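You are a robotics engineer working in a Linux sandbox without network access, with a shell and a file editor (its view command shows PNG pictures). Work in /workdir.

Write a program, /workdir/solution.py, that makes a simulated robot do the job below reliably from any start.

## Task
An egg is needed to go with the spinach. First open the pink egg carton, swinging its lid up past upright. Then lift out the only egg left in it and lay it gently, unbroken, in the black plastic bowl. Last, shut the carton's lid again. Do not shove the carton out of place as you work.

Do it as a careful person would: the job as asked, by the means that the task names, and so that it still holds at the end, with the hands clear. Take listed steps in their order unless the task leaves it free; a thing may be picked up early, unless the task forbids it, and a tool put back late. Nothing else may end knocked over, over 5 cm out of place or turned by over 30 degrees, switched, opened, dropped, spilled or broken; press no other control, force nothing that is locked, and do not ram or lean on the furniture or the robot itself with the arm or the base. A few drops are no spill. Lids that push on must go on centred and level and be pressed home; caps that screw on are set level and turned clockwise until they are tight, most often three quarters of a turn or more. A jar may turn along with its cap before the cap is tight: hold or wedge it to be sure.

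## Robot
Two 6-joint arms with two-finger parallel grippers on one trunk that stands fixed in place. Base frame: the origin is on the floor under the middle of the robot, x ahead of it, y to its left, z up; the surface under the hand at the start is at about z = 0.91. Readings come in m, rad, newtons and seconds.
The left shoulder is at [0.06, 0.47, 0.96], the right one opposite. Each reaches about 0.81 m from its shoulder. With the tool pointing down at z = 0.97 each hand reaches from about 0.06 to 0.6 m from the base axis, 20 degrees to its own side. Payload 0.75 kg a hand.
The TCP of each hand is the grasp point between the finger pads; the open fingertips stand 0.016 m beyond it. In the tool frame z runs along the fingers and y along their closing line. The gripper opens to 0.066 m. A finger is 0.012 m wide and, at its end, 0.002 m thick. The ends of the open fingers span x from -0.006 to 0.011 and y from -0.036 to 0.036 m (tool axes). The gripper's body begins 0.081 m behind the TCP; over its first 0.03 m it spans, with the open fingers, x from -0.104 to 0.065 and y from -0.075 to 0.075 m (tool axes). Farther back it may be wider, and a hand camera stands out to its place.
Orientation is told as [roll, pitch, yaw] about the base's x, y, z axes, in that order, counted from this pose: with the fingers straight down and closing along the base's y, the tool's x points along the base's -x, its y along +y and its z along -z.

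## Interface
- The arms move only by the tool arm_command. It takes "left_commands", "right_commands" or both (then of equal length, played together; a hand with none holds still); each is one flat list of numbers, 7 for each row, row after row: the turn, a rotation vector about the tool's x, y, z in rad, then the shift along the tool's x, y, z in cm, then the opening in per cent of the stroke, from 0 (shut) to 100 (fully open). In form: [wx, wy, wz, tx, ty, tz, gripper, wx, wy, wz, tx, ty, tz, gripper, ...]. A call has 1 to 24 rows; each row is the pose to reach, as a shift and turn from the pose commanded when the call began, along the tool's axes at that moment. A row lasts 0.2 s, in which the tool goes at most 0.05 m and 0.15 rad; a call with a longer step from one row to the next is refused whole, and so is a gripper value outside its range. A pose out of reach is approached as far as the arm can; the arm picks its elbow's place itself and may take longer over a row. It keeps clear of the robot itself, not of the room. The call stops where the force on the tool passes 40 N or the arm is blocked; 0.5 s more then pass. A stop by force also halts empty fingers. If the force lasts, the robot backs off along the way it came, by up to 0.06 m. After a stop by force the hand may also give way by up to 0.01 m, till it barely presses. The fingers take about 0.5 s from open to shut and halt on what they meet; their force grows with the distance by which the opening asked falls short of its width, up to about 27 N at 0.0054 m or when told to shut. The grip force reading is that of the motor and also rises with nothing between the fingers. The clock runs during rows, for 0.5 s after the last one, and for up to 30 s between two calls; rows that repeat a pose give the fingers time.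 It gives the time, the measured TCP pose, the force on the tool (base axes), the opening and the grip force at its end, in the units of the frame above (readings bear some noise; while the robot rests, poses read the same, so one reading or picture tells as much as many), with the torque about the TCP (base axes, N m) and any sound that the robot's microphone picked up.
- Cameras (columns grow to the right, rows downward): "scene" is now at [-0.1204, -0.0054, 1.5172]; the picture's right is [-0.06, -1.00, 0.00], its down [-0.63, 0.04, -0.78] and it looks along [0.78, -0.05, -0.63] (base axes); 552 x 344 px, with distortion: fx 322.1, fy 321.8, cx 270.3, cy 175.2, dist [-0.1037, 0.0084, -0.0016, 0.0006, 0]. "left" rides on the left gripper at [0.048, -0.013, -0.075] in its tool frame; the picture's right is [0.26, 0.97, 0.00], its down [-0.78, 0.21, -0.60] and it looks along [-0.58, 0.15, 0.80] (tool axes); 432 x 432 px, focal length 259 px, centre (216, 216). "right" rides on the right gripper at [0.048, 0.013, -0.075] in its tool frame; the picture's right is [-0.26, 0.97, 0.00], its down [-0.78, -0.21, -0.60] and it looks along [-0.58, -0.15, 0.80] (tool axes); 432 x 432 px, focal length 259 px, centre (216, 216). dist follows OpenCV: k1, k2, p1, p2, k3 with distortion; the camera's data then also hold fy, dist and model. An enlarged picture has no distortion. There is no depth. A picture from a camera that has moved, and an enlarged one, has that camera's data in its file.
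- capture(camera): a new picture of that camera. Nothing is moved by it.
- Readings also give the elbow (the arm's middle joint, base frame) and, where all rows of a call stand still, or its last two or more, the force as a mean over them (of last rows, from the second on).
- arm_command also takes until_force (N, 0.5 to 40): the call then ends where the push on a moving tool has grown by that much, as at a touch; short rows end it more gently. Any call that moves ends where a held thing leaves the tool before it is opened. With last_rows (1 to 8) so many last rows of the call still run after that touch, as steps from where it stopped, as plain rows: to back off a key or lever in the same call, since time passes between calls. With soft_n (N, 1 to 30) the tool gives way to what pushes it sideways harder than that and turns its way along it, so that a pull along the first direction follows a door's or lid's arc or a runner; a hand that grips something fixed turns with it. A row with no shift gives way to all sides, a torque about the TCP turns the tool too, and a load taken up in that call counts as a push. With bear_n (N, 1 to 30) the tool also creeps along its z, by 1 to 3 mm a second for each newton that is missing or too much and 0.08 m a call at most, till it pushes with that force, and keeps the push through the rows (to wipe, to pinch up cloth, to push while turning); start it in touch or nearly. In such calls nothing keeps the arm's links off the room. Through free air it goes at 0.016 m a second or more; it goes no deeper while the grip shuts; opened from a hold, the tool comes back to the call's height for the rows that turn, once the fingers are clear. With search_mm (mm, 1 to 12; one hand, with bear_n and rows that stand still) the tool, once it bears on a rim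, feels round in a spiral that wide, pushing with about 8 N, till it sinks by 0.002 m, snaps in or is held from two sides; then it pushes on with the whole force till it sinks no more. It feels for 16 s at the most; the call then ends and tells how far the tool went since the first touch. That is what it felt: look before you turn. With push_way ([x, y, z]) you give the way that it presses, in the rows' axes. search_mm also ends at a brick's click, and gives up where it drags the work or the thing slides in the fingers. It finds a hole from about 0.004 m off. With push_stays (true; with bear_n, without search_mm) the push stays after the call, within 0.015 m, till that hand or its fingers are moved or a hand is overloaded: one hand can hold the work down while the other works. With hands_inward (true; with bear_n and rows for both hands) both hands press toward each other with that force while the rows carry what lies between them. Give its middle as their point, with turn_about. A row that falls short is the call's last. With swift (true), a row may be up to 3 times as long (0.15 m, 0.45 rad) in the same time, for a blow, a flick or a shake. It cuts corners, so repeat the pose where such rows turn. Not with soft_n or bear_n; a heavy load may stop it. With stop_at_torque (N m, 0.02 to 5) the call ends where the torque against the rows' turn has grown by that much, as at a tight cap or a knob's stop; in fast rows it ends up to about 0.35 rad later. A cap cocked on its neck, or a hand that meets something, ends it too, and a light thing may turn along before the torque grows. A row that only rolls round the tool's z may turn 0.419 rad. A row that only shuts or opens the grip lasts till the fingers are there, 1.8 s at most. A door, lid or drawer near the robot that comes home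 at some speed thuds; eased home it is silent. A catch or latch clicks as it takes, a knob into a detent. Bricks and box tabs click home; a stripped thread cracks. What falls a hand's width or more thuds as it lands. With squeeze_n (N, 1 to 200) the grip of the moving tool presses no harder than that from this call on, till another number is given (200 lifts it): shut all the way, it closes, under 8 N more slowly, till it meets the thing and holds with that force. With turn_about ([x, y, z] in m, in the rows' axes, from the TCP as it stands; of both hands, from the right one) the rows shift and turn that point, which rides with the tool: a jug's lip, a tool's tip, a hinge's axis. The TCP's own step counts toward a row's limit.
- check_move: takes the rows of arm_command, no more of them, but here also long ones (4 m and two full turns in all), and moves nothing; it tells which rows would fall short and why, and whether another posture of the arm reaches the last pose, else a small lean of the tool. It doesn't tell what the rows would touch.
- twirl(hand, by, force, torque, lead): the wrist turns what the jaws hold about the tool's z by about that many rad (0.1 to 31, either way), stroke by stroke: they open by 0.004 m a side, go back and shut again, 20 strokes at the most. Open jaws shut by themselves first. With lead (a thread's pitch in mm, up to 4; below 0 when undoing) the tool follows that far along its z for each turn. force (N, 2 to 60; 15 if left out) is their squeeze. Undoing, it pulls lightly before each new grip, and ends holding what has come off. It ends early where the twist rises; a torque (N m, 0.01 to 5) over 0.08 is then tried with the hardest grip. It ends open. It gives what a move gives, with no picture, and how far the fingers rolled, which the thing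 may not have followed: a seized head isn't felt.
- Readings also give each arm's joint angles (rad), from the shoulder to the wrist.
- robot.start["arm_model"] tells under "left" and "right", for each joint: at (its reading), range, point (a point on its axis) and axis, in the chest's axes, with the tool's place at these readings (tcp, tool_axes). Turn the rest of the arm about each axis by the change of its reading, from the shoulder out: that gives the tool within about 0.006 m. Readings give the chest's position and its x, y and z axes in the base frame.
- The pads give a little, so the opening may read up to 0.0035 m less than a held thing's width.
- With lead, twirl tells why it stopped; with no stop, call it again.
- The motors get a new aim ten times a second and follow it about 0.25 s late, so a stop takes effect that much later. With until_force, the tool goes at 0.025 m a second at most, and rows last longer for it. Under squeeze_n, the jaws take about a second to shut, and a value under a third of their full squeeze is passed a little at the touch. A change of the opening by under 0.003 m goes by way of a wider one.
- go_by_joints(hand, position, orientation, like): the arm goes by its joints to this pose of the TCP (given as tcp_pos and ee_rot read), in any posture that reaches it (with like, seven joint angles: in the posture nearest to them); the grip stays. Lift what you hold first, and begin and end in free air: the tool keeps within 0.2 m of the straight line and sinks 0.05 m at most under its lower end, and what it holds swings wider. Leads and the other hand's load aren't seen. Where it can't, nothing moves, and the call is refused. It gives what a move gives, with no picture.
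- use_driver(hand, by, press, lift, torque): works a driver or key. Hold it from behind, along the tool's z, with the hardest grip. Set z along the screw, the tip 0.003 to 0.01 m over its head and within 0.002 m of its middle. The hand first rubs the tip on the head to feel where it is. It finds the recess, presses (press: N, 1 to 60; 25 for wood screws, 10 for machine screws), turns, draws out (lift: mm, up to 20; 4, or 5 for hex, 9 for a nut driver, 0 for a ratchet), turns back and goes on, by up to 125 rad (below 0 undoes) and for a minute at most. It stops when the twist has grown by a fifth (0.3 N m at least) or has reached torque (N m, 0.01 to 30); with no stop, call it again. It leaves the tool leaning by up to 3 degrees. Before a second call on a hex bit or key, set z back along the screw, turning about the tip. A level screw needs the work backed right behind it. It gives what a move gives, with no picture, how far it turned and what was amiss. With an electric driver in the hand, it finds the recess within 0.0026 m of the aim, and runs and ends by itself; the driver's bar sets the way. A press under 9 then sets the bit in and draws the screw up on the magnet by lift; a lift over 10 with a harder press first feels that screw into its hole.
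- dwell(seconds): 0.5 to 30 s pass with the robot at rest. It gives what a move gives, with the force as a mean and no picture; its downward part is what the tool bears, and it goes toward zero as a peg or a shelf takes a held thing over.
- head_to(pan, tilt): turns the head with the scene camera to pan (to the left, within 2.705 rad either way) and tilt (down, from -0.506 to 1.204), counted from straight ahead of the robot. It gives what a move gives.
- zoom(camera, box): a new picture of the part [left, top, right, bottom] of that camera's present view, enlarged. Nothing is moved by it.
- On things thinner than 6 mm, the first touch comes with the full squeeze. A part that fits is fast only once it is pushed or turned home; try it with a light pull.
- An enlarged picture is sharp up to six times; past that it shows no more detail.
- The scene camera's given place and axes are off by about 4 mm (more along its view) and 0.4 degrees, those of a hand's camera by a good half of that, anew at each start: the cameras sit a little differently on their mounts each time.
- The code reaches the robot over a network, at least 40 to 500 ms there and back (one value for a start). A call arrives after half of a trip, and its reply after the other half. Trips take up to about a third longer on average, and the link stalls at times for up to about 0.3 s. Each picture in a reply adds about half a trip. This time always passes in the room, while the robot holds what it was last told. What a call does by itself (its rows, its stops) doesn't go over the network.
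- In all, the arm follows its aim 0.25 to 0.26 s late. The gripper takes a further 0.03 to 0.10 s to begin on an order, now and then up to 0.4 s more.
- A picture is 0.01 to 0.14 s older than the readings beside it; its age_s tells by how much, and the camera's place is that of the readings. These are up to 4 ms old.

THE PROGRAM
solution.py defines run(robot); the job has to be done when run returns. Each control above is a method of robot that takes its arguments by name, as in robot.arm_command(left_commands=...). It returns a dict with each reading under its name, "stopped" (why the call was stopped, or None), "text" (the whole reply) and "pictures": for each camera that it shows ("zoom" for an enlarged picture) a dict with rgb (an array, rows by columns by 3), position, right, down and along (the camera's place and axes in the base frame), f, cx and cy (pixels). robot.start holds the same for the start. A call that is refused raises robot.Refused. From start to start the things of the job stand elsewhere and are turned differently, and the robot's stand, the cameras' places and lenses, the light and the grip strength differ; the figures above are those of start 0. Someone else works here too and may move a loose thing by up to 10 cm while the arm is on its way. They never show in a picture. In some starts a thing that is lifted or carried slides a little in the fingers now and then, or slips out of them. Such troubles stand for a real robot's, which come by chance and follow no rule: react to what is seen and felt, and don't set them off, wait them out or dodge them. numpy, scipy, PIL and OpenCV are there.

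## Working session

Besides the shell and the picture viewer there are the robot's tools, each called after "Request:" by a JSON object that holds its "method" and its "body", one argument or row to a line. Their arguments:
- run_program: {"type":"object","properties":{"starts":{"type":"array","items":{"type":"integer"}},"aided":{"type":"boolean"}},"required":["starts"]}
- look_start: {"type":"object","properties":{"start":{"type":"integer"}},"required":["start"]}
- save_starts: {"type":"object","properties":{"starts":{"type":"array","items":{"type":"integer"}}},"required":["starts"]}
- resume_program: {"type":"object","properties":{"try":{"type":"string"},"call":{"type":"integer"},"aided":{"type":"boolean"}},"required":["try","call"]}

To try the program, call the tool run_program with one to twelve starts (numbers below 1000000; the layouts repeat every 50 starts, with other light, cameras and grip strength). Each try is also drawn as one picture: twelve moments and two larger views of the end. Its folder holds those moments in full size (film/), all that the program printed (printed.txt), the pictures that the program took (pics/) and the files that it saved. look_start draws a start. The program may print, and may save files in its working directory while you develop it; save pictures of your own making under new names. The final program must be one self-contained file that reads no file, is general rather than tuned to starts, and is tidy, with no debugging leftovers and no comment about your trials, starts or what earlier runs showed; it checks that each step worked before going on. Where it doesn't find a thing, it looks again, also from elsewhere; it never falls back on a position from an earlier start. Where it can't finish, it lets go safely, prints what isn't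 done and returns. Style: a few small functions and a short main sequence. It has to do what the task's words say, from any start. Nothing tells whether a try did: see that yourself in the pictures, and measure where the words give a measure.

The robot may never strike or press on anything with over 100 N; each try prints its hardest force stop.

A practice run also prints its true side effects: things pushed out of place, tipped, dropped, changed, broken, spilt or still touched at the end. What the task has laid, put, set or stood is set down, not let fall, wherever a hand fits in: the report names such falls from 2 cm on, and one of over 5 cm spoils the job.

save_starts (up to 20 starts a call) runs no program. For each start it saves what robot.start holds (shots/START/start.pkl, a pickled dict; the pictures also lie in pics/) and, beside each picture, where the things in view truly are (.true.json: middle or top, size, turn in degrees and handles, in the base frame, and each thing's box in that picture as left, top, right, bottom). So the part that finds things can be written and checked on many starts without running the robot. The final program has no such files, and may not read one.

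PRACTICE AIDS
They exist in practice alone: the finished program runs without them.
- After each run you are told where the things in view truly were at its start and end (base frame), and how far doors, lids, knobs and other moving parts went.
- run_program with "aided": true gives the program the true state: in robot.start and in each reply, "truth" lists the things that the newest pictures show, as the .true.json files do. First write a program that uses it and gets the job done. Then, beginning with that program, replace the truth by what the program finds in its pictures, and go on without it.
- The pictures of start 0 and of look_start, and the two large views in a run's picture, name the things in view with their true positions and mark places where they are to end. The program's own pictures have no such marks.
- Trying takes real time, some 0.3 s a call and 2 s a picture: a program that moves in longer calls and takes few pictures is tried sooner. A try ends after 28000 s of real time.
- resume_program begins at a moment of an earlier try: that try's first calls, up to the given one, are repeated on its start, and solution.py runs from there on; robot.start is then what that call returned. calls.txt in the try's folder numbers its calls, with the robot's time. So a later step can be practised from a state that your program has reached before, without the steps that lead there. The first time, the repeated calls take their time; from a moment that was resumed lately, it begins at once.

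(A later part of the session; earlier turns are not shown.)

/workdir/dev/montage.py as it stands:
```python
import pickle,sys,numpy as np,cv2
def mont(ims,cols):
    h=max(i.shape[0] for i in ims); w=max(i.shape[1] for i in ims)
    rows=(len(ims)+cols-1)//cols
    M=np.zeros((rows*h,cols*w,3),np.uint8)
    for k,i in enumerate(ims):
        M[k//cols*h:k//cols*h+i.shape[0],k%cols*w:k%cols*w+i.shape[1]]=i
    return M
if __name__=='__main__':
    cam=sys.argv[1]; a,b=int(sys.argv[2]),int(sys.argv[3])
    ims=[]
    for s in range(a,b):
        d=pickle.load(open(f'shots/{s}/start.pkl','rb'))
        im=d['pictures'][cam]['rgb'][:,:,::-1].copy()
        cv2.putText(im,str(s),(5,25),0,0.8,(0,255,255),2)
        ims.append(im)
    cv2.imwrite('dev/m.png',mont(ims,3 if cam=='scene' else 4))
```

```bash
cd /workdir && cat src/d_model.py src/e_hand.py src/f_scene.py
```

```text
# ---------------------------------------------------------------- the things

def rounded(front, back, half, z, radius=0.011):
    angles = (np.arange(4)[:, None] + np.linspace(0, 1, 4)).ravel() * np.pi / 2
    x = np.repeat([back - radius, front + radius, front + radius, back - radius], 4)
    y = np.repeat([half - radius, half - radius, radius - half, radius - half], 4)
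    return np.c_[x + radius * np.cos(angles), y + radius * np.sin(angles), np.full(16, z)]


def lathe(profile, sides=16):
    """A solid of revolution about z from (radius, height) pairs."""
    angles = np.arange(sides) * 2 * np.pi / sides
    return np.vstack([np.c_[r * np.cos(angles), r * np.sin(angles), np.full(sides, z)] for r, z in profile])


# The carton's frame: x to the back, y along it, z up from the table. The lid's frame lies in the hinge.
HINGE = np.array([0.053, 0.0, 0.040])
LID_DEPTH, HALF_LENGTH, CELL = 0.106, 0.148, 0.048
LID_DRAFT = deg(16)       # the lean of its front wall
CELLS = np.array([[(i - 0.5) * CELL, (j - 2.5) * CELL, 0] for i in range(2) for j in range(6)])
CUP = lathe([(0.0120, 0), (0.0170, 0.005), (0.0213, 0.015), (0.0255, 0.028), (0.0245, 0.036)])
TRAY = [CUP + cell for cell in CELLS] + [
    np.vstack([rounded(-0.053, 0.053, HALF_LENGTH, z, 0.006) for z in (0.036, 0.040)])]
TRAY_FRONT = np.array([[x, y, z] for x, z in ((-0.0407, 0.048), (-0.053, 0.04), (-0.045, 0)) for y in (-0.14, 0.14)])
LID = [np.vstack([rounded(-LID_DEPTH, 0, HALF_LENGTH, z) for z in (0, 0.003)]),
       np.vstack([rounded(-0.102, -0.004, 0.144, 0.003), rounded(-0.0942, -0.0115, 0.137, 0.0293)])]
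LID_MARKS = [(np.array([[-0.0818, -0.0513], [-0.0584, -0.0513], [-0.0584, 0.0563], [-0.0818, 0.0563]]) @ np.eye(2, 3)
              + 0.0293 * UP, "rose")] + [
    (np.array([[-0.0971, y + 0.0087, 0.0072], [-0.0971, y - 0.0087, 0.0072],
               [-0.0956, y - 0.0087, 0.0164], [-0.0956, y + 0.0087, 0.0164]]), "light") for y in (-CELL, CELL)]

BOWL = [lathe([(0.055, 0), (0.073, 0.055)], 32), lathe([(0.0815, 0.052), (0.0815, 0.059)], 32)]
BOWL_MOUTH = lathe([(0.0763, 0.059)], 32)
BOWL_FLOOR = 0.003

# The egg stands along z, with its widest girth at the origin.
EGG_RADIUS, EGG_IN_CELL = 0.0212, 0.0317
EGG = lathe([(EGG_RADIUS * np.sin(t) * (1 + 0.13 * np.cos(t)), 0.0035 - 0.028 * np.cos(t))
             for t in np.linspace(0.1, np.pi - 0.1, 13)], 20)


def lid_frame(carton, angle):
    return carton @ pose(HINGE, spin([0, angle, 0]))


def carton_model(carton, angle):
    lid = lid_frame(carton, angle)
    return ([place(carton, part) for part in TRAY] + [place(lid, part) for part in LID],
            [(place(lid, points), kind) for points, kind in LID_MARKS])


def bowl_model(bowl):
    return [place(bowl, part) for part in BOWL], [(place(bowl, BOWL_MOUTH), "light")]


def egg_model(egg):
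    return [place(egg, EGG)], []


def leant(egg, about_x, about_y):
    return egg @ pose(axes=spin([about_x, about_y, 0]))


# ---------------------------------------------------------------- the hand's camera

def nominal_mount(arm):
    along, right = np.array([-0.577, 0.153 * arm.sign, 0.802]), np.array([0.256 * arm.sign, 0.967, 0])
    axes = Rotation.from_matrix(np.transpose([right, np.cross(along, right), along])).as_matrix()
    return pose([0.048, -0.013 * arm.sign, -0.075], axes)


def find_mount(arm, views):
    """Where the camera truly sits on the tool, from the open fingers' edges in its pictures."""
    camera = views[0]
    camera.at = nominal_mount(arm)
    ends = np.vstack([finger[FINGER_EDGES] for finger in fingers(STROKE)])
    share = np.linspace(0.08, 0.92, 14)[:, None, None]
    points = (ends[:, 0] * (1 - share) + ends[:, 1] * share).reshape(-1, 3)
    course = camera.project(points + 0.01 * np.tile(ends[:, 1] - ends[:, 0], (len(share), 1))) - camera.project(points)
    normals = course[:, ::-1] * [1, -1] / norm(course, axis=1)[:, None]
    offset = np.zeros(3)
    for span, blur in ((0.007, 2.0), (0.001, 0.8)):
        spots = camera.project(points - offset)
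        J = np.transpose([np.sum((camera.project(points - offset - d) - spots) * normals, 1) / 1e-4
                          for d in 1e-4 * np.eye(3)])
        probes = spots[:, None] + np.arange(-40.5, 40.6, 0.5)[:, None] * normals[:, None]
        tones = np.array([[view.sample(np.sqrt(gaussian_filter(view.rgb[..., c], 0.7) + 8), probes)
                           for c in range(3)] for view in views])
        edge = gaussian_filter(np.minimum(norm(tones[..., 2:] - tones[..., :-2], axis=1), 2 / blur).mean(0), (0, blur))
        trials = grid(span, span, span, steps=23)
        where = np.clip(np.round((trials @ J.T + 40) * 2).astype(int), 0, 160)
        offset = offset + trials[edge[np.arange(len(points)), where].mean(1).argmax()]
    return shifted(nominal_mount(arm), offset)


def hand_view(arm):
    """A picture from the hand at rest, its camera placed by the arm's true pose and its fingers hidden."""
    arm.take(arm.robot.dwell(seconds=0.5))
    view = View(arm.robot.capture(camera=arm.side)["pictures"][arm.side])
    if arm.mount is None:
        arm.mount = find_mount(arm, [view, View(arm.robot.start["pictures"][arm.side])])
    view.at = arm.true() @ arm.mount
    view.hidden = view.cover([place(arm.true(), finger) for finger in fingers(arm.gap)], grow=6)
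    return view


def sight(arm, name, model, rims, start=(), spread=(), in_front=(), wide=False):
    """Fit a thing of known place in the hand's picture, and so learn where the hand truly is.

    model(move, *extra) gives the thing's shape, moved by a pose; its fitted extras are returned.
    """
    view, tool = hand_view(arm), arm.true()
    view.hidden |= view.cover(in_front, grow=8)

    def shape(x):
        return model(tool @ np.linalg.inv(nudged(tool, x)), *x[6:])

    def fit_from(nearer):
        x = np.r_[0, 0, 0, nearer * tool[:3, 2], start]
        swing = best_swing(view, shape(x)[0], rims[0], deg(12 if wide else 4))
        x[:6] -= np.r_[swing, np.cross(swing, tool[:3, 3] - view.at[:3, 3])]
        return fit(view, shape, np.r_[np.zeros(6), start], np.r_[[0.05] * 3, [0.012] * 3, spread], rims,
                   [16, 12, 8, 6, 4, 3, 2, 2, 2], x)

    x, covariance, share = max(map(fit_from, (0, -0.015, 0.015) if wide else (0,)), key=lambda found: round(found[2], 1))
    debug(view, shape(x), f"{name} {arm.side} sh {share:.2f} r {np.round(x[:3] * 57.3, 1)} t {np.round(x[3:6] * 1000, 1)} ex {np.round(x[6:] * 57.3, 1)} sd {np.round(np.sqrt(np.diag(covariance))[3:6] * 1000, 1)}")  #D
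    if share < 0.4 or norm(x[3:6]) > (0.03 if wide else 0.012):
        arm.sightings = []
        raise Trouble(f"the {arm.side} hand does not see the {name} where it was")
    arm.learn(nudged(tool, x), covariance[:6, :6])
    return x[6:]


# ---------------------------------------------------------------- the scene

MIDDLE = np.array([0.5, 0.05, TABLE])
WORKTOP = grid(0.3, 0.5, 0, steps=81)
HEAD_TURNS = [(0.4, 0.0), (-0.4, 0.0), (0.0, 0.25), (0.0, 0.0)]     # pan and tilt from the head's first pose
SHADED = 0.2        # the share of the egg's outline that is lost in the bowl's shade


class Scene:
    """The robot and what it has last seen."""

    def __init__(self, robot):
        self.robot = robot
        self.arms = [Arm(robot, "left"), Arm(robot, "right")]
        self.carton = self.lid = self.bowl = self.egg = self.head = None
        self.head_error = np.zeros(3)
        self.holder = self.held = None      # the arm that holds the egg, and the egg's pose in its tool

    def look(self, point=None, radius=0.2):
        """The head camera's picture, enlarged round a point if one is given, with the arms hidden."""
        if point is None:
            view = self.head = View(self.robot.capture(camera="scene")["pictures"]["scene"])
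        else:
            size = np.array(self.head.size[::-1])
            half = size * min(0.5, radius * self.head.focal[0] / self.head.depth(point) / size[0])
            centre = np.clip(self.head.project(point)[0], half, size - half)
            corners = [int(x) for x in (*(centre - half), *(centre + half))]
            view = View(self.robot.zoom(camera="scene", box=corners)["pictures"]["zoom"])
        view.at[:3, 3] += self.head_error
        view.hidden = view.cover([part for arm in self.arms for part in arm.solids()], grow=3)
        return view

    def find(self, *finders):
        """Run the finders on a new picture; for one that fails, turn the head and look again."""
        self.look()
        for finder in finders:
            poses = iter(np.add(HEAD_TURNS, self.robot.start["head pan, tilt"]).tolist())
            while not finder(self):
                pan, tilt = next(poses, (None, None))
                if pan is None:
                    raise Trouble(f"cannot {finder.__name__.replace('_', ' the ')}")
                self.robot.head_to(pan=pan, tilt=min(tilt, 1.2))
                self.robot.dwell(seconds=0.5)
                self.look()

    def in_tray(self, point):
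        return np.all(np.abs(place(np.linalg.inv(self.carton), point)[:2]) < [0.05, HALF_LENGTH])

    def in_bowl(self, point):
        return norm(point[:2] - self.bowl[:2]) < 0.06

    def is_open(self):
        return self.lid > deg(98)

    def sight_carton(self, arm, wide=False):
        self.lid, = sight(arm, "carton", lambda move, lid: carton_model(move @ self.carton, lid), ("pink", "rose"),
                          [self.lid], [0.04], wide=wide)

    def sight_egg(self, arm, wide=False):
        lean = sight(arm, "egg", lambda move, *lean: egg_model(move @ leant(self.egg, *lean)), ("white",) * 2,
                     [0, 0], [0.15, 0.15], [place(self.carton, TRAY_FRONT)] * (self.holder is None), wide)
        self.egg = leant(self.egg, *lean)

    def sight_bowl(self, arm, wide=False):
        sight(arm, "bowl", lambda move: (bowl_model(move @ pose(self.bowl))[0], []), ("black",) * 2,
              in_front=[place(arm.true() @ self.held, 1.1 * EGG)], wide=wide)


def find_carton(scene):
    """Fit the carton from where it was last seen, else from the pinkest patch.

    Its known size also tells how far the head camera sits off along its view.
    """
    count, _, patches, middles = cv2.connectedComponentsWithStats((scene.head.maps["pink"] > 0.08).astype(np.uint8))
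    if count < 2:
        return False
    rough = scene.head.on_level(middles[1 + patches[1:, cv2.CC_STAT_AREA].argmax()], TABLE + 0.05)[0]
    view = scene.look(rough, 0.27)

    def standing(x):
        return pose([x[0], x[1], TABLE], spin(x[2] * UP))

    def model(x):
        return carton_model(shifted(standing(x), -x[4] * view.at[:3, 2]), x[3])

    def fit_from(start, lid_spread=0.3, depth_spread=0.015):
        return fit(view, model, start, [0.02, 0.02, 0.2, lid_spread, depth_spread], ("pink", "rose"), [12, 8, 6, 4, 3, 2, 2])

    share = 0
    if scene.carton is not None:
        x, _, share = fit_from([*scene.carton[:2, 3], np.arctan2(*scene.carton[1::-1, 0]), scene.lid, 0], 0.02, 0.001)
    if share < 0.75:
        guesses = []
        for turn, lid in itertools.product(deg(np.arange(-45, 46, 15)), deg([5, 25, 50, 80, 110])):
            shift, score = best_shift(view, model([*rough[:2], turn, lid, 0])[0], "pink", grid(0.09, 0.06, 0, steps=21))
            guesses.append((score, [*(rough + shift)[:2], turn, lid, 0]))
        x, _, share = max((fit_from(start) for _, start in sorted(guesses)[-4:]), key=lambda found: found[2])
    debug(view, model(x), f"find carton sh {share:.2f} {x[:2].round(4)} {np.round(x[2:4] * 57.3, 1)} {x[4]:.4f}")  #D
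    if share < 0.6:
        return False
    scene.carton, scene.lid = standing(x), x[3]
    scene.head_error += x[4] * view.at[:3, 2]
    scene.head.at[:3, 3] += x[4] * view.at[:3, 2]
    return True


def find_bowl(scene):
    """Try the blackest bowl-shaped spots of the worktop, the likeliest first, in enlarged pictures."""
    def model(x):
        return bowl_model(pose([x[0], x[1], TABLE]))

    def fit_in(view, start, reaches):
        return fit(view, model, start[:2], [0.02, 0.02], ("black",) * 2, reaches)

    shifts, guesses = WORKTOP, []
    for _ in range(4):
        shift = best_shift(scene.head, model(MIDDLE)[0], "black", shifts)[0]
        shifts = shifts[norm(shifts - shift, axis=1) > 0.08]
        rough = MIDDLE + shift + best_shift(scene.head, model(MIDDLE + shift)[0], "black", grid(0.03, 0.03, 0))[0]
        guesses.append(fit_in(scene.head, rough, [4, 3, 2, 2]))
    for rough, _, _ in sorted(guesses, key=lambda found: -found[2]):
        view = scene.look(np.r_[rough, TABLE + 0.03], 0.25)
        x, _, share = fit_in(view, rough, [10, 6, 4, 3, 2, 2])
        debug(view, model(x), f"find bowl sh {share:.2f} {[round(float(f[2]), 2) for f in guesses]} {x.round(4)}")  #D
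        if share > 0.45:
            scene.bowl = np.r_[x, TABLE]
            return True
    return False


def egg_near(scene, point, radius):
    """How well an egg shows in an enlarged picture round the point, and its pose."""
    point = np.r_[point[:2], TABLE + 0.03]
    view = scene.look(point, 0.2)
    view.hidden |= view.cover([place(scene.carton, TRAY_FRONT)], grow=2)
    view.hidden |= view.cover(bowl_model(pose(scene.bowl))[0]) & ~view.cover([BOWL_MOUTH * [0.95, 0.95, 1] + scene.bowl])
    spot = point + best_shift(view, [EGG + point], "white", grid(radius, radius, 0, steps=71))[0]
    height = EGG_IN_CELL if scene.in_tray(spot) else EGG_RADIUS + BOWL_FLOOR * scene.in_bowl(spot)
    expected = np.r_[view.on_level(view.project(spot), TABLE + height)[0], 0, 0]

    def fit_from(axes):
        x, _, share = fit(view, lambda x: egg_model(leant(pose(x[:3], axes), *x[3:])), expected,
                          [0.01, 0.01, 0.002, 0.2, 0.1], ("white",) * 2, [6, 4, 3, 2, 2])
        return share + 0.1 * axes[2, 2], leant(pose(x[:3], axes), *x[3:])

    lying = [spin(turn * UP) @ spin([0, np.pi / 2, 0]) for turn in deg(np.arange(0, 360, 45))]
    share, egg = max(map(fit_from, lying + [np.eye(3)] * int(scene.in_tray(spot))), key=lambda found: found[0])
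    debug(view, egg_model(egg), f"find egg sh {share:.2f} {egg[:3, 3].round(4)} {egg[:3, 2].round(2)}")  #D
    return share + SHADED * scene.in_bowl(spot), egg


def find_egg(scene):
    """Look in the carton, in the bowl, where the egg last was and at the whitest spots of the worktop."""
    places = [(scene.carton[:3, 3], 0.15), (scene.bowl, 0.05)]
    if scene.egg is not None:
        places.append((scene.egg[:3, 3], 0.06))
    shifts = WORKTOP[MIDDLE[0] + WORKTOP[:, 0] < scene.carton[0, 3] + HINGE[0]]
    for _ in range(4):
        shift = best_shift(scene.head, [EGG + MIDDLE + 0.025 * UP], "white", shifts)[0]
        shifts = shifts[norm(shifts - shift, axis=1) > 0.05]
        places.append((MIDDLE + shift, 0.05))
    best = 0.6
    for point, radius in places:
        score, egg = egg_near(scene, point, radius)
        if score > best:
            best, scene.egg = score, egg
        if best > 0.8:
            break
    return best > 0.6
```

```bash
cd /workdir && cat src/g_job.py; cat dev/devhooks.py
```

```text
# ---------------------------------------------------------------- the steps

OPEN, HALF_OPEN, SHUT = deg(105), deg(62), deg(4)
TIP = np.array([0.0032, 0.0, 0.0166])       # the middle of the fingertips, in tool axes
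SQUEEZE = 8.0
CARRY_HEIGHT = 0.10


def back(T, distance):
    return T @ pose([0, 0, -distance])


def choose(plans, task):
    """The first of these (arm, tool poses, ...) that its arm does with ease, else the easiest."""
    best, most = None, 0.0
    for plan in plans:
        ease = plan[0].ease(*plan[1])
        if ease > most:
            best, most = plan, ease
        if ease > 0.25:
            break
    if best is None:
        raise Trouble(f"no arm can reach to {task}")
    print('   plan', task, best[0].side, round(most, 2), best[1][-1][:3, 3].round(3), best[1][-1][:3, 2].round(2))  #D
    return best


def nearest_first(scene, thing):
    return sorted(scene.arms, key=lambda arm: norm(arm.shoulder - thing[:3, 3]))


def park(arm):
    """Draw an empty hand back along its fingers, then up and aside."""
    if arm.opening < 100:
        arm.grip(100)
    if arm.true()[2, 3] < TABLE + 0.18:
        clear = back(arm.true(), 0.05)
        arm.go(clear, shifted(clear, max(0, TABLE + 0.15 - clear[2, 3]) * UP))
    arm.swing(PARKED)


# The lid is worked with the hand turned on its side, one finger above the other.

def at_lid(scene, arm, angle, point, tilt, outward=0.0, behind=0.0):
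    """The pose that brings the fingertips, or a spot lower by `outward`, to a point of the lid."""
    axes = scene.carton[:3, :3] @ tool_axes(0, tilt, deg(90) * arm.sign)
    finger = TIP - [0, np.sign(axes[2, 1]) * outward, behind]
    return tool_at(place(lid_frame(scene.carton, angle), point), axes, finger)


def reach_for_lid(scene, arc_at, task):
    """Choose the arm and the place along the lid for arc_at(arm, y), and sight the carton from above."""
    arm, arc = choose(((arm, arc_at(arm, y * arm.sign)) for arm in nearest_first(scene, scene.carton)
                       for y in (0.09, 0.12, 0.02, -0.02, -0.09)), task)
    if not arm.sightings:
        axes = scene.carton[:3, :3] @ tool_axes(0, deg(35))
        arm.swing(arm.solve(tool_at(place(scene.carton, [0, 0, 0.05]), axes, [0, 0, 0.18])))
        scene.sight_carton(arm, wide=True)
    return arm, arc


def open_lid(scene):
    """Slip the lower finger of the open hand under the lid's lip and swing the lid up."""
    def arc_at(arm, y):
        angles = np.linspace(max(scene.lid - deg(3.4), deg(1)), OPEN, 12)
        x, z = (np.interp(angles, deg([15, 30, 45, 60, 75]), table)
                for table in ([-0.097, -0.096, -0.088, -0.078, -0.075], [0, 0, 0.003, 0.014, 0.026]))
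        return [at_lid(scene, arm, angles[k], [x[k], y, z[k]], deg(68 + 0.6 * k), STROKE / 2) for k in range(12)]

    arm, arc = reach_for_lid(scene, arc_at, "open the lid")
    inward = scene.carton[:3, 0]
    arm.swing(arm.solve(shifted(arc[0], 0.09 * UP - 0.075 * inward)))
    arm.go(shifted(arc[0], 0.05 * UP - 0.075 * inward))
    scene.sight_carton(arm, wide=True)
    arm.go(shifted(arc[0], -0.03 * inward), within=0.003)
    scene.sight_carton(arm)
    arm.go(shifted(arc[0], -0.014 * inward), speed=0.006, within=0.002)
    arm.go(arc[0], speed=0.006, within=0.0025)
    tell(arm, 'inserted')  #D
    arm.go(*arc[1:], speed=0.008, within=0.003)
    scene.lid = OPEN
    tell(arm, 'opened')  #D


def turn_lid_down(scene):
    """Pinch the lid's front wall and turn it about the hinge; a mere push would slide the empty carton."""
    def arc_at(arm, y):
        return [at_lid(scene, arm, angle, [-0.0985, y, 0.012], np.pi - angle - LID_DRAFT)
                for angle in np.linspace(scene.lid, HALF_OPEN, 10)]

    arm, arc = reach_for_lid(scene, arc_at, "pinch the lid")
    arm.swing(arm.solve(shifted(arc[0], -0.13 * scene.carton[:3, 0])))
    scene.sight_carton(arm, wide=True)
    arm.go(back(arc[0], 0.05), within=0.003)
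    scene.sight_carton(arm)
    arm.go(back(arc[0], 0.015), speed=0.01)
    arm.go(arc[0], speed=0.006, within=0.002)
    arm.grip(0, rows=7, squeeze_n=SQUEEZE)
    tell(arm, 'pinched')  #D
    arm.go(*(shifted(T, 0.002 * UP) for T in arc[1:]), speed=0.005)
    tell(arm, 'turned')  #D
    scene.lid = HALF_OPEN
    arm.grip(100)
    tell(arm, 'let go')  #D
    clear = shifted(arm.true(), -0.06 * scene.carton[:3, 0])
    arm.go(clear, shifted(clear, 0.06 * UP))
    tell(arm, 'clear')  #D


def press_lid(scene):
    """Bear down on the lid's top edge with the back of the lower finger until the lid is home."""
    def arc_at(arm, y):
        return [at_lid(scene, arm, angle, [-0.0942, y, 0.0293], deg(52), STROKE / 2 + 0.007 + 0.004 * angle, 0.012)
                for angle in np.linspace(scene.lid, 0, 10)]

    arm, arc = reach_for_lid(scene, arc_at, "press the lid")
    above = shifted(arc[0], 0.03 * UP)
    arm.swing(arm.solve(shifted(above, -0.1 * scene.carton[:3, 0])))
    scene.sight_carton(arm, wide=True)
    arm.go(above, within=0.003)
    arm.go(*arc, speed=0.006)
    tell(arm, 'pressed')  #D
    scene.lid = 0.0
    arm.go(shifted(arc[-1], 0.03 * UP))


def shut_lid(scene):
    if scene.lid > HALF_OPEN + deg(6):
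        turn_lid_down(scene)
    else:
        press_lid(scene)


def closes_on_egg(arm, widest):
    arm.grip(0, rows=7, squeeze_n=SQUEEZE)
    tell(arm, 'gripped')  #D
    return 0.038 < arm.gap < widest


def note_held(scene, arm):
    scene.holder, scene.held = arm, np.linalg.inv(arm.true()) @ scene.egg


def carry(scene, *targets, speed=0.012, within=None):
    """Move the hand that holds the egg, and feel that the egg is still there."""
    arm = scene.holder
    try:
        arm.go(*targets, speed=speed, within=within)
    finally:
        tell(arm, 'carried')  #D
        scene.egg = arm.true() @ scene.held
        if arm.reply["stopped"]:
            arm.grip(0, rows=7, squeeze_n=SQUEEZE)
        if arm.gap < 0.03:
            scene.holder = None
            raise Trouble("the egg slipped out of the fingers")


def pick_egg(scene):
    """Pinch the egg across its girth, with the hand clear of the lid, and lift it.

    In the tray the fingertips come to rest on the cell's walls, which end level with that girth.
    """
    centre, axis = scene.egg[:3, 3], scene.egg[:3, 2]
    in_tray = scene.in_tray(centre)
    facing = np.arctan2(*(scene.carton[:3, 0] if abs(axis[2]) > 0.7 else axis * np.sign(axis[0]))[1::-1])

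    def plans():
        for arm, tilt, turn in itertools.product(nearest_first(scene, scene.egg), (12, 18, 25, 32, 40), (0, 15)):
            depth = [-0.0003 * max(0, tilt - 18), 0, 0.002] if in_tray else [0, 0, 0.011]
            T, lifted = (tool_at(point, tool_axes(facing - deg(turn) * arm.sign, deg(lean)), TIP - depth)
                         for point, lean in ((centre, tilt), (np.r_[centre[:2], TABLE + 0.09], tilt + 10)))
            bracket = place(np.linalg.inv(lid_frame(scene.carton, scene.lid)) @ T, [-0.104, 0, -0.081])
            if bracket[2] < -0.015 or abs(bracket[1]) > HALF_LENGTH + 0.08:
                yield arm, [back(T, 0.08), T, lifted]

    arm, (above, at, lifted) = choose(plans(), "pick up the egg")
    arm.swing(arm.solve(shifted(above, 0.04 * UP)))
    if in_tray:
        scene.sight_carton(arm, wide=True)
    arm.go(above)
    scene.sight_egg(arm, wide=not in_tray)
    arm.go(back(at, 0.035), speed=0.012, within=0.003)
    scene.sight_egg(arm)
    for _ in range(3):
        arm.go(back(at, 0.015), speed=0.008, within=0.002)
        arm.grip(100 * (0.047 if in_tray else 0.056) / STROKE)
        arm.go(at, speed=0.003)
        print('      tip-egg', ((place(arm.true(), TIP) - centre) * 1000).round(1))  #D
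        if closes_on_egg(arm, 0.045):
            note_held(scene, arm)
            return carry(scene, lifted, speed=0.008)
        at = shifted(at, 0.003 * UP * np.sign(arm.gap - 0.041))
        arm.grip(100)
    raise Trouble("the fingers do not close on the egg")


def hand_over(scene):
    """Pass the egg to the other hand, low over the worktop, the two jaws crosswise."""
    giver = scene.holder
    taker, = (arm for arm in scene.arms if arm is not giver)

    def plans():
        for y, x, heading in itertools.product((0, -0.05, 0.05), (-0.11, -0.15, -0.19), (90, 75)):
            spot = np.array([scene.carton[0, 3] + x, y, TABLE + CARRY_HEIGHT])
            offer = tool_axes(-giver.sign * deg(heading), deg(62), -giver.sign * deg(90))
            take = tool_axes(-taker.sign * deg(90), deg(62))
            if taker.ease(*(tool_at(spot, take, [0, 0, away]) for away in (0.09, -0.01))) > 0.25:
                yield giver, [tool_at(spot, offer, scene.held[:3, 3])], take

    _, (offer,), axes = choose(plans(), "hand the egg over")
    carry(scene, offer)
    take = tool_at(scene.egg[:3, 3], axes, TIP - [0, 0, 0.013])
    taker.swing(taker.solve(shifted(back(take, 0.10), 0.04 * UP)))
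    taker.go(back(take, 0.09))
    scene.sight_egg(taker, wide=True)
    taker.go(back(take, 0.05), speed=0.012, within=0.003)
    scene.sight_egg(taker)
    taker.go(back(take, 0.025), speed=0.008, within=0.002)
    taker.go(take, speed=0.006, within=0.002)
    if not closes_on_egg(taker, 0.056):
        raise Trouble(f"the {taker.side} hand missed the egg")
    note_held(scene, taker)
    park(giver)


def laying_plans(arm, held, spot):
    """Tool poses that hold the egg over a spot and on it."""
    for tilt in (10, 20, 30, 38):
        axes = tool_axes(np.arctan2(*(spot - arm.shoulder)[1::-1]), deg(tilt))
        underside = -place(pose(axes=axes @ held[:3, :3]), EGG)[:, 2].min()
        yield arm, [tool_at(spot + (height + underside) * UP, axes, held[:3, 3]) for height in (0.085, 0.001)]


def lay_egg(scene, spots, sight_from_above=None):
    """Carry the egg over the first of the spots that its hand reaches, lower it till it rests and let go."""
    arm, (above, down) = choose((plan for spot in spots for plan in laying_plans(scene.holder, scene.held, spot)),
                                "lay the egg down")
    carry(scene, shifted(arm.true(), max(0, above[2, 3] - arm.true()[2, 3]) * UP), above)
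    if sight_from_above:
        sight_from_above(arm, wide=True)
    carry(scene, shifted(down, 0.04 * UP), within=0.004)
    carry(scene, shifted(down, 0.014 * UP), speed=0.008, within=0.003)
    carry(scene, down, speed=0.003)
    scene.holder = None
    arm.grip(min(100, 100 * (arm.gap + 0.012) / STROKE))
    tell(arm, 'released')  #D


def move_egg(scene):
    if scene.holder is None:
        pick_egg(scene)
    floor = scene.bowl + BOWL_FLOOR * UP
    if all(arm.ease(*poses) < 0.1 for arm, poses in list(laying_plans(scene.holder, np.eye(4), floor))[:3]):
        hand_over(scene)
    lay_egg(scene, [floor], scene.sight_bowl)


# ---------------------------------------------------------------- the job

def survey(scene, *finders):
    """Take the hands out of the head camera's way, and find things anew."""
    for arm in scene.arms:
        if arm is not scene.holder:
            park(arm)
    if scene.holder:
        aside = np.array([scene.carton[0, 3] - 0.12, 0.42 * scene.holder.sign, TABLE + CARRY_HEIGHT + 0.02])
        carry(scene, tool_at(aside, tool_axes(0, deg(20)), scene.held[:3, 3]))
    scene.find(*finders)


def lid_is_open(scene):
    survey(scene, find_carton)
    return scene.is_open()


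def egg_is_in_bowl(scene):
    if scene.holder:
        survey(scene, find_carton, find_bowl)
        return False
    survey(scene, find_carton, find_bowl, find_egg)
    return scene.in_bowl(scene.egg[:3, 3])


def lid_is_shut(scene):
    survey(scene, find_carton)
    return scene.lid < SHUT


STEPS = [("open the carton", open_lid, lid_is_open),
         ("lay the egg in the bowl", move_egg, egg_is_in_bowl),
         ("shut the carton", shut_lid, lid_is_shut)]


def achieve(scene, act, done, tries=6):
    """Look and act by turns until the step is seen to be done."""
    for left in reversed(range(tries + 1)):
        try:
            if done(scene):
                return True
            save(scene, f'{act.__name__}{left}')  #D
            if left:
                act(scene)
        except (Trouble, scene.robot.Refused) as trouble:
            print("Trouble:", trouble)
    return False


def let_go(scene):
    """Lay the egg, if it is still held, on a free spot of the worktop, and clear the hands."""
    try:
        if scene.holder:
            spots = [np.array([scene.carton[0, 3] - 0.12, y * scene.holder.sign, TABLE]) for y in (0.1, 0.2, 0.3, 0.0)]
            lay_egg(scene, [spot for spot in spots if norm(spot - scene.bowl) > 0.17])
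        for arm in scene.arms:
            park(arm)
    except (Trouble, scene.robot.Refused) as trouble:
        print("Trouble:", trouble)


def run(robot):
    scene = Scene(robot)
    for k, (_, act, done) in enumerate(STEPS):
        if not achieve(scene, act, done):
            let_go(scene)
            print("Not done:", "; ".join(name for name, *_ in STEPS[k:]))
            return
    print("Done: the egg lies in the bowl and the carton is shut.")


# ---- development hooks
import pickle as _pk
_LOG = []
import builtins as _b
_out = None
def print(*a, **k):
    global _out
    if _out is None: _out = open('log.txt', 'w', buffering=1)
    _b.print(*a, **k, file=_out)
    if str(a[0])[:4] in ('Trou', 'Done', 'Not '): _b.print(*(str(x)[:110] for x in a))
_TR = []
def trails(arm, ways): _TR.append((arm.side, arm.reply['t'], arm.q.copy(), arm.aim - arm.q, ways, arm.trail.copy()))
def moved(arm, T, within):
    e = twist_to(T, arm.true())
    print('        ~', arm.reply['t'], within, 'err', (e[3:] * 1000).round(1), 'rot', (e[:3] * 57.3).round(1), 'lead', ((arm.aim - arm.q) * 1000).round().astype(int), 'dq', ((arm.solve(T, arm.q) - arm.q) * 1000).round().astype(int) if arm.solve(T, arm.q) is not None else None)
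def debug(view, shape, text):
    print('  [%d]' % len(_LOG), text)
    spots = np.zeros((0, 2))
    if shape is not None:
        blend, normals, kinds = outline(view, *shape)
        if len(blend): spots = view.project(blend @ corners_of(shape))
    _LOG.append(dict(rgb=view.rgb.astype(np.uint8), at=view.at, focal=view.focal, centre=view.centre, dist=view.dist, hidden=np.packbits(view.hidden), spots=spots, text=text))
def dump(extra=None): _pk.dump((_LOG, extra), open('log.pkl', 'wb'))
def truth(rep): return {t['name']: t for t in rep.get('truth', [])}
def tell(arm, tag=''):
    T = truth(arm.reply); g = lambda n, k: T.get(n, {}).get(k)
    print('    ', tag, arm.side[0], 't', arm.reply['t'], arm.true()[:3, 3].round(4), 'j5', arm.q[4].round(2), 'str', round(norm(arm.chain(arm.q)[2][4] - arm.shoulder), 3), 'F', round(norm(arm.reply[arm.side + '_wrist_force'])), 'gap', arm.gap, arm.reply[arm.side + '_finger_force'], *(('| lid', g('egg carton lid', 'now'), 'ct', g('egg carton', 'centre'), g('egg carton', 'yaw'), 'egg', g('egg', 'centre'), g('egg', 'tilt')) if T else ()), arm.reply.get('sound', ''))
def save(scene, name):
    strip = lambda o, *skip: {k: v for k, v in vars(o).items() if k not in ('robot', 'reply') + skip}
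    _pk.dump((strip(scene, 'arms', 'holder', 'head'), [strip(a) for a in scene.arms], scene.holder and scene.holder.side, max(a.reply['t'] for a in scene.arms)), open(name + '.pkl', 'wb'))
    print('saved', name, max(a.reply['t'] for a in scene.arms))
def restore(robot, path):
    d, arms, holder, _ = _pk.load(open(path, 'rb'))
    scene = Scene.__new__(Scene); vars(scene).update(d, robot=robot, arms=[], holder=None)
    for a in arms:
        arm = Arm.__new__(Arm); vars(arm).update(a, robot=robot); arm.take(robot.dwell(seconds=.5)); vars(arm).setdefault('trail', np.array([-STICTION, STICTION])); scene.arms.append(arm)
        if arm.side == holder: scene.holder = arm
    return scene
main = run
def run(robot):
    try: main(robot)
    finally: dump(_TR)
```

```bash
cd /workdir && cat dev/sl.py dev/lg.py dev/su.py; sed -n 76,100p runs/019_start14/log.txt; python3 dev/sl.py 019_start14 3 1 '/find carton'
```

```text
import sys,pickle,cv2,numpy as np,glob
sys.path.insert(0,'/workdir/dev')
from montage import mont
# sl.py run cols scale [index expr | text filter]
ims=[]; cols=int(sys.argv[2]); sc=float(sys.argv[3])
for run in sys.argv[1].split(','):
  for d in sorted(glob.glob('/workdir/runs/'+run+'*')):
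    try: L,_=pickle.load(open(d+'/log.pkl','rb'))
    except Exception as e: print(d,e); continue
    a=sys.argv[4] if len(sys.argv)>4 else 'range(len(L))'
    idx=[k for k,l in enumerate(L) if any(w in l['text'] for w in a[1:].split('|'))] if a[0]=='/' else eval(a)
    if len(sys.argv)>5: idx=eval('idx'+sys.argv[5])
    for k in idx:
        if k>=len(L): continue
        im=cv2.resize(L[k]['rgb'][:,:,::-1],None,fx=sc,fy=sc,interpolation=cv2.INTER_CUBIC if sc>1 else cv2.INTER_AREA)
        for u in L[k]['spots']: cv2.circle(im,tuple((u*sc).astype(int)),1 if sc>1.2 else 0,(0,255,0),-1)
        cv2.putText(im,f"{d.split('/')[-1]} {k} {L[k]['text'][:40]}",(4,14),0,0.45,(0,255,255),1); ims.append(im)
cv2.imwrite('/workdir/dev/m.png',mont(ims,cols))
import sys,pickle,glob,numpy as np,cv2
sys.path.insert(0,'/workdir'); sys.path.insert(0,'/workdir/dev')
import solution as S
from solution import *
from montage import mont
def load(run):
    return pickle.load(open(glob.glob('/workdir/runs/'+run+'*')[0]+'/log.pkl','rb'))[0]
def view_of(l):
    at=l['at']
    v=View(dict(rgb=l['rgb'],position=at[:3,3],right=at[:3,0],down=at[:3,1],along=at[:3,2],f=l['focal'][0],fy=l['focal'][1],cx=l['centre'][0],cy=l['centre'][1],dist=l['dist']))
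    v.hidden=np.unpackbits(l['hidden'])[:v.size[0]*v.size[1]].reshape(v.size).astype(bool)
    return v
def draw(v,sc=2,shape=None,lines=(),text='',gamma=1):
    im=cv2.resize((255*(v.rgb/255)**gamma).astype(np.uint8)[:,:,::-1],None,fx=sc,fy=sc,interpolation=cv2.INTER_CUBIC if sc>1 else cv2.INTER_AREA)
    if shape is not None:
        b,n,k=outline(v,*shape)
        if len(b):
            for u in v.project(b@corners_of(shape)): cv2.circle(im,tuple((u*sc).astype(int)),1 if sc>1.2 else 0,(0,255,0),-1)
    for P,c in lines:
        cv2.polylines(im,[np.round(v.project(P)*sc*8-4).astype(np.int32)],False,c,1,cv2.LINE_AA,3)
    cv2.putText(im,text,(4,14),0,0.45,(0,255,255),1)
    return im
import sys,glob,re,numpy as np
for d in sorted(sum((glob.glob('/workdir/runs/'+r+'*') for r in sys.argv[1].split(',')),[])):
    try: L=open(d+'/log.txt').read().splitlines()
    except Exception: continue
    T='\n'.join(L); o=[d.split('/')[-1]]
    ct=[(l.split()[0],np.array(eval(m.group(1)))) for l in L if (m:=re.search(r'ct (\[.*?\])',l))]
    if ct:
        o.append('ct '+' '.join(f"{n[:4]}{(p-ct[0][1])[0]*1000:+.0f},{(p-ct[0][1])[1]*1000:+.0f}" for n,p in ct if n in('opened','gripped','pinched','turned','pressed')))
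    o.append('lid '+' '.join(m[1] for m in re.findall(r'(opened|pinched|clear|pressed) .*?lid (\S+)',T)))
    o.append('gap '+' '.join(re.findall(r'gripped .*?gap (\S+)',T)))
    o.append('F%d str%.3f'%(max(map(int,re.findall(r' F (\d+)',T)),default=0),max(map(float,re.findall(r' str (\S+)',T)),default=0)))
    o.append('ease '+' '.join(a[0][0]+a[1] for a in re.findall(r'plan .*? (left|right) (\S+)',T)))
    for n in ('carton','egg','bowl'): o.append(n[0]+'%s'%min(re.findall(n+r' (?:left|right) sh (\S+)',T),default='-'))
    o.append('fc%s fb%s fe%s'%(min(re.findall(r'find carton sh (\S+)',T),default='-'),min(re.findall(r'find bowl sh (\S+)',T),default='-'),'/'.join(re.findall(r'find egg sh (\S+)',T)[:8])))
    z=[re.search(r'egg \[.*?, .*?, (.*?)\] (\d+)',L[k-1]) for k,l in enumerate(L) if 'released' in l]
    o.append('lay '+' '.join(m.group(1)+'@'+m.group(2) for m in z if m))
    print(' | '.join(o))
        ~ 186.5 0.002 err [ 0.3  0.  -1.8] rot [0.2 0.1 0.1] lead [  1   4  -8 -14   4   5] dq [ 2 -1 -3 -6  6  3]
     pinched r t 192.8 [ 0.7044 -0.2491  1.0487] j5 0.67 str 0.549 F 5 gap 0.0009 32.7 | lid 110.7 ct [0.599, -0.168, 0.931] -91.0 egg [0.49, 0.22, 0.934] 91 
        ~ 200.8 None err [-1.9  2.6  0.1] rot [-0.2  0.5  0.5] lead [-1 13  7 -9 13  8] dq [-5  8 -5 -2 12  6]
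     turned r t 200.8 [ 0.6198 -0.2468  1.0412] j5 1.04 str 0.409 F 7 gap 0.0009 33.3 | lid 62.6 ct [0.594, -0.166, 0.93] -90.0 egg [0.49, 0.22, 0.934] 91 
     let go r t 203.1 [ 0.6197 -0.2469  1.0421] j5 1.05 str 0.409 F 1 gap 0.0659 0.0 | lid 62.5 ct [0.594, -0.166, 0.93] -90.0 egg [0.49, 0.22, 0.934] 91 
        ~ 206.0 None err [-1.1  2.   5. ] rot [ 0.3 -0.3  0.6] lead [ -1 -28  -4  -6   0   1] dq [-2  9  2  6  8 -3]
     clear r t 206.0 [ 0.5586 -0.2448  1.107 ] j5 1.02 str 0.371 F 10 gap 0.0659 0.1 | lid 62.5 ct [0.594, -0.166, 0.93] -90.0 egg [0.49, 0.22, 0.934] 91 
  [21] find carton sh 0.51 [ 0.6095 -0.1612] [ 0.3 77.5] -0.0042
  [22] find carton sh 0.52 [ 0.6075 -0.1623] [ 0.4 29.5] -0.0074
  [23] find carton sh 0.50 [ 0.6103 -0.1613] [ 0.7 29.4] -0.0030
  [24] find carton sh 0.51 [ 0.6434 -0.1605] [ 0.3 51.1] -0.0036
  [25] find carton sh 0.52 [ 0.6388 -0.1611] [ 0.4 51.6] -0.0042
Trouble: cannot find the carton
  [26] find carton sh 0.76 [ 0.6106 -0.1606] [ 0.6 62.9] -0.0003
saved shut_lid4 215.9
   plan press the lid right 0.31 [ 0.591 -0.248  1.014] [ 0.79  0.01 -0.62]
  [27] carton right sh 0.83 r [-0.3  0.5 -0.2] t [ 1.8  1.4 -0.3] ex [63.1] sd [3.8 1.4 3. ]
        ~ 249.6 0.003 err [-1.1 -0.4 -2.5] rot [-0.5  0.5 -0.7] lead [-5  5 -2  5 -7 -9] dq [ -5  -4   3  14 -15 -12]
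        ~ 258.3 None err [-0.3 -1.8  4.1] rot [ 0.  -0.4 -0.2] lead [  1 -24   8  -3  -6   3] dq [ 1  8 -1  5 -3 -3]
     pressed r t 258.3 [ 0.5911 -0.2493  1.0177] j5 0.56 str 0.451 F 18 gap 0.0658 0.1 | lid -0.0 ct [0.594, -0.167, 0.93] -90.0 egg [0.49, 0.22, 0.934] 91 
        ~ 259.9 None err [-0.5  0.3 -3.4] rot [-0.3  0.3 -0.1] lead [ -1 -32  -5   3  -5  -9] dq [-3 -5 -2  4 -4 -5]
        ~ 261.9 None err [-0.3  1.4  0.3] rot [ 0.2 -0.2  0.5] lead [  0 -28   4   0   7  -5] dq [ 0  2 -4 -1 11  2]
  [28] find carton sh 0.83 [ 0.6115 -0.1614] [ 0.1 -0.6] 0.0001
Done: the egg lies in the bowl and the carton is shut.
```

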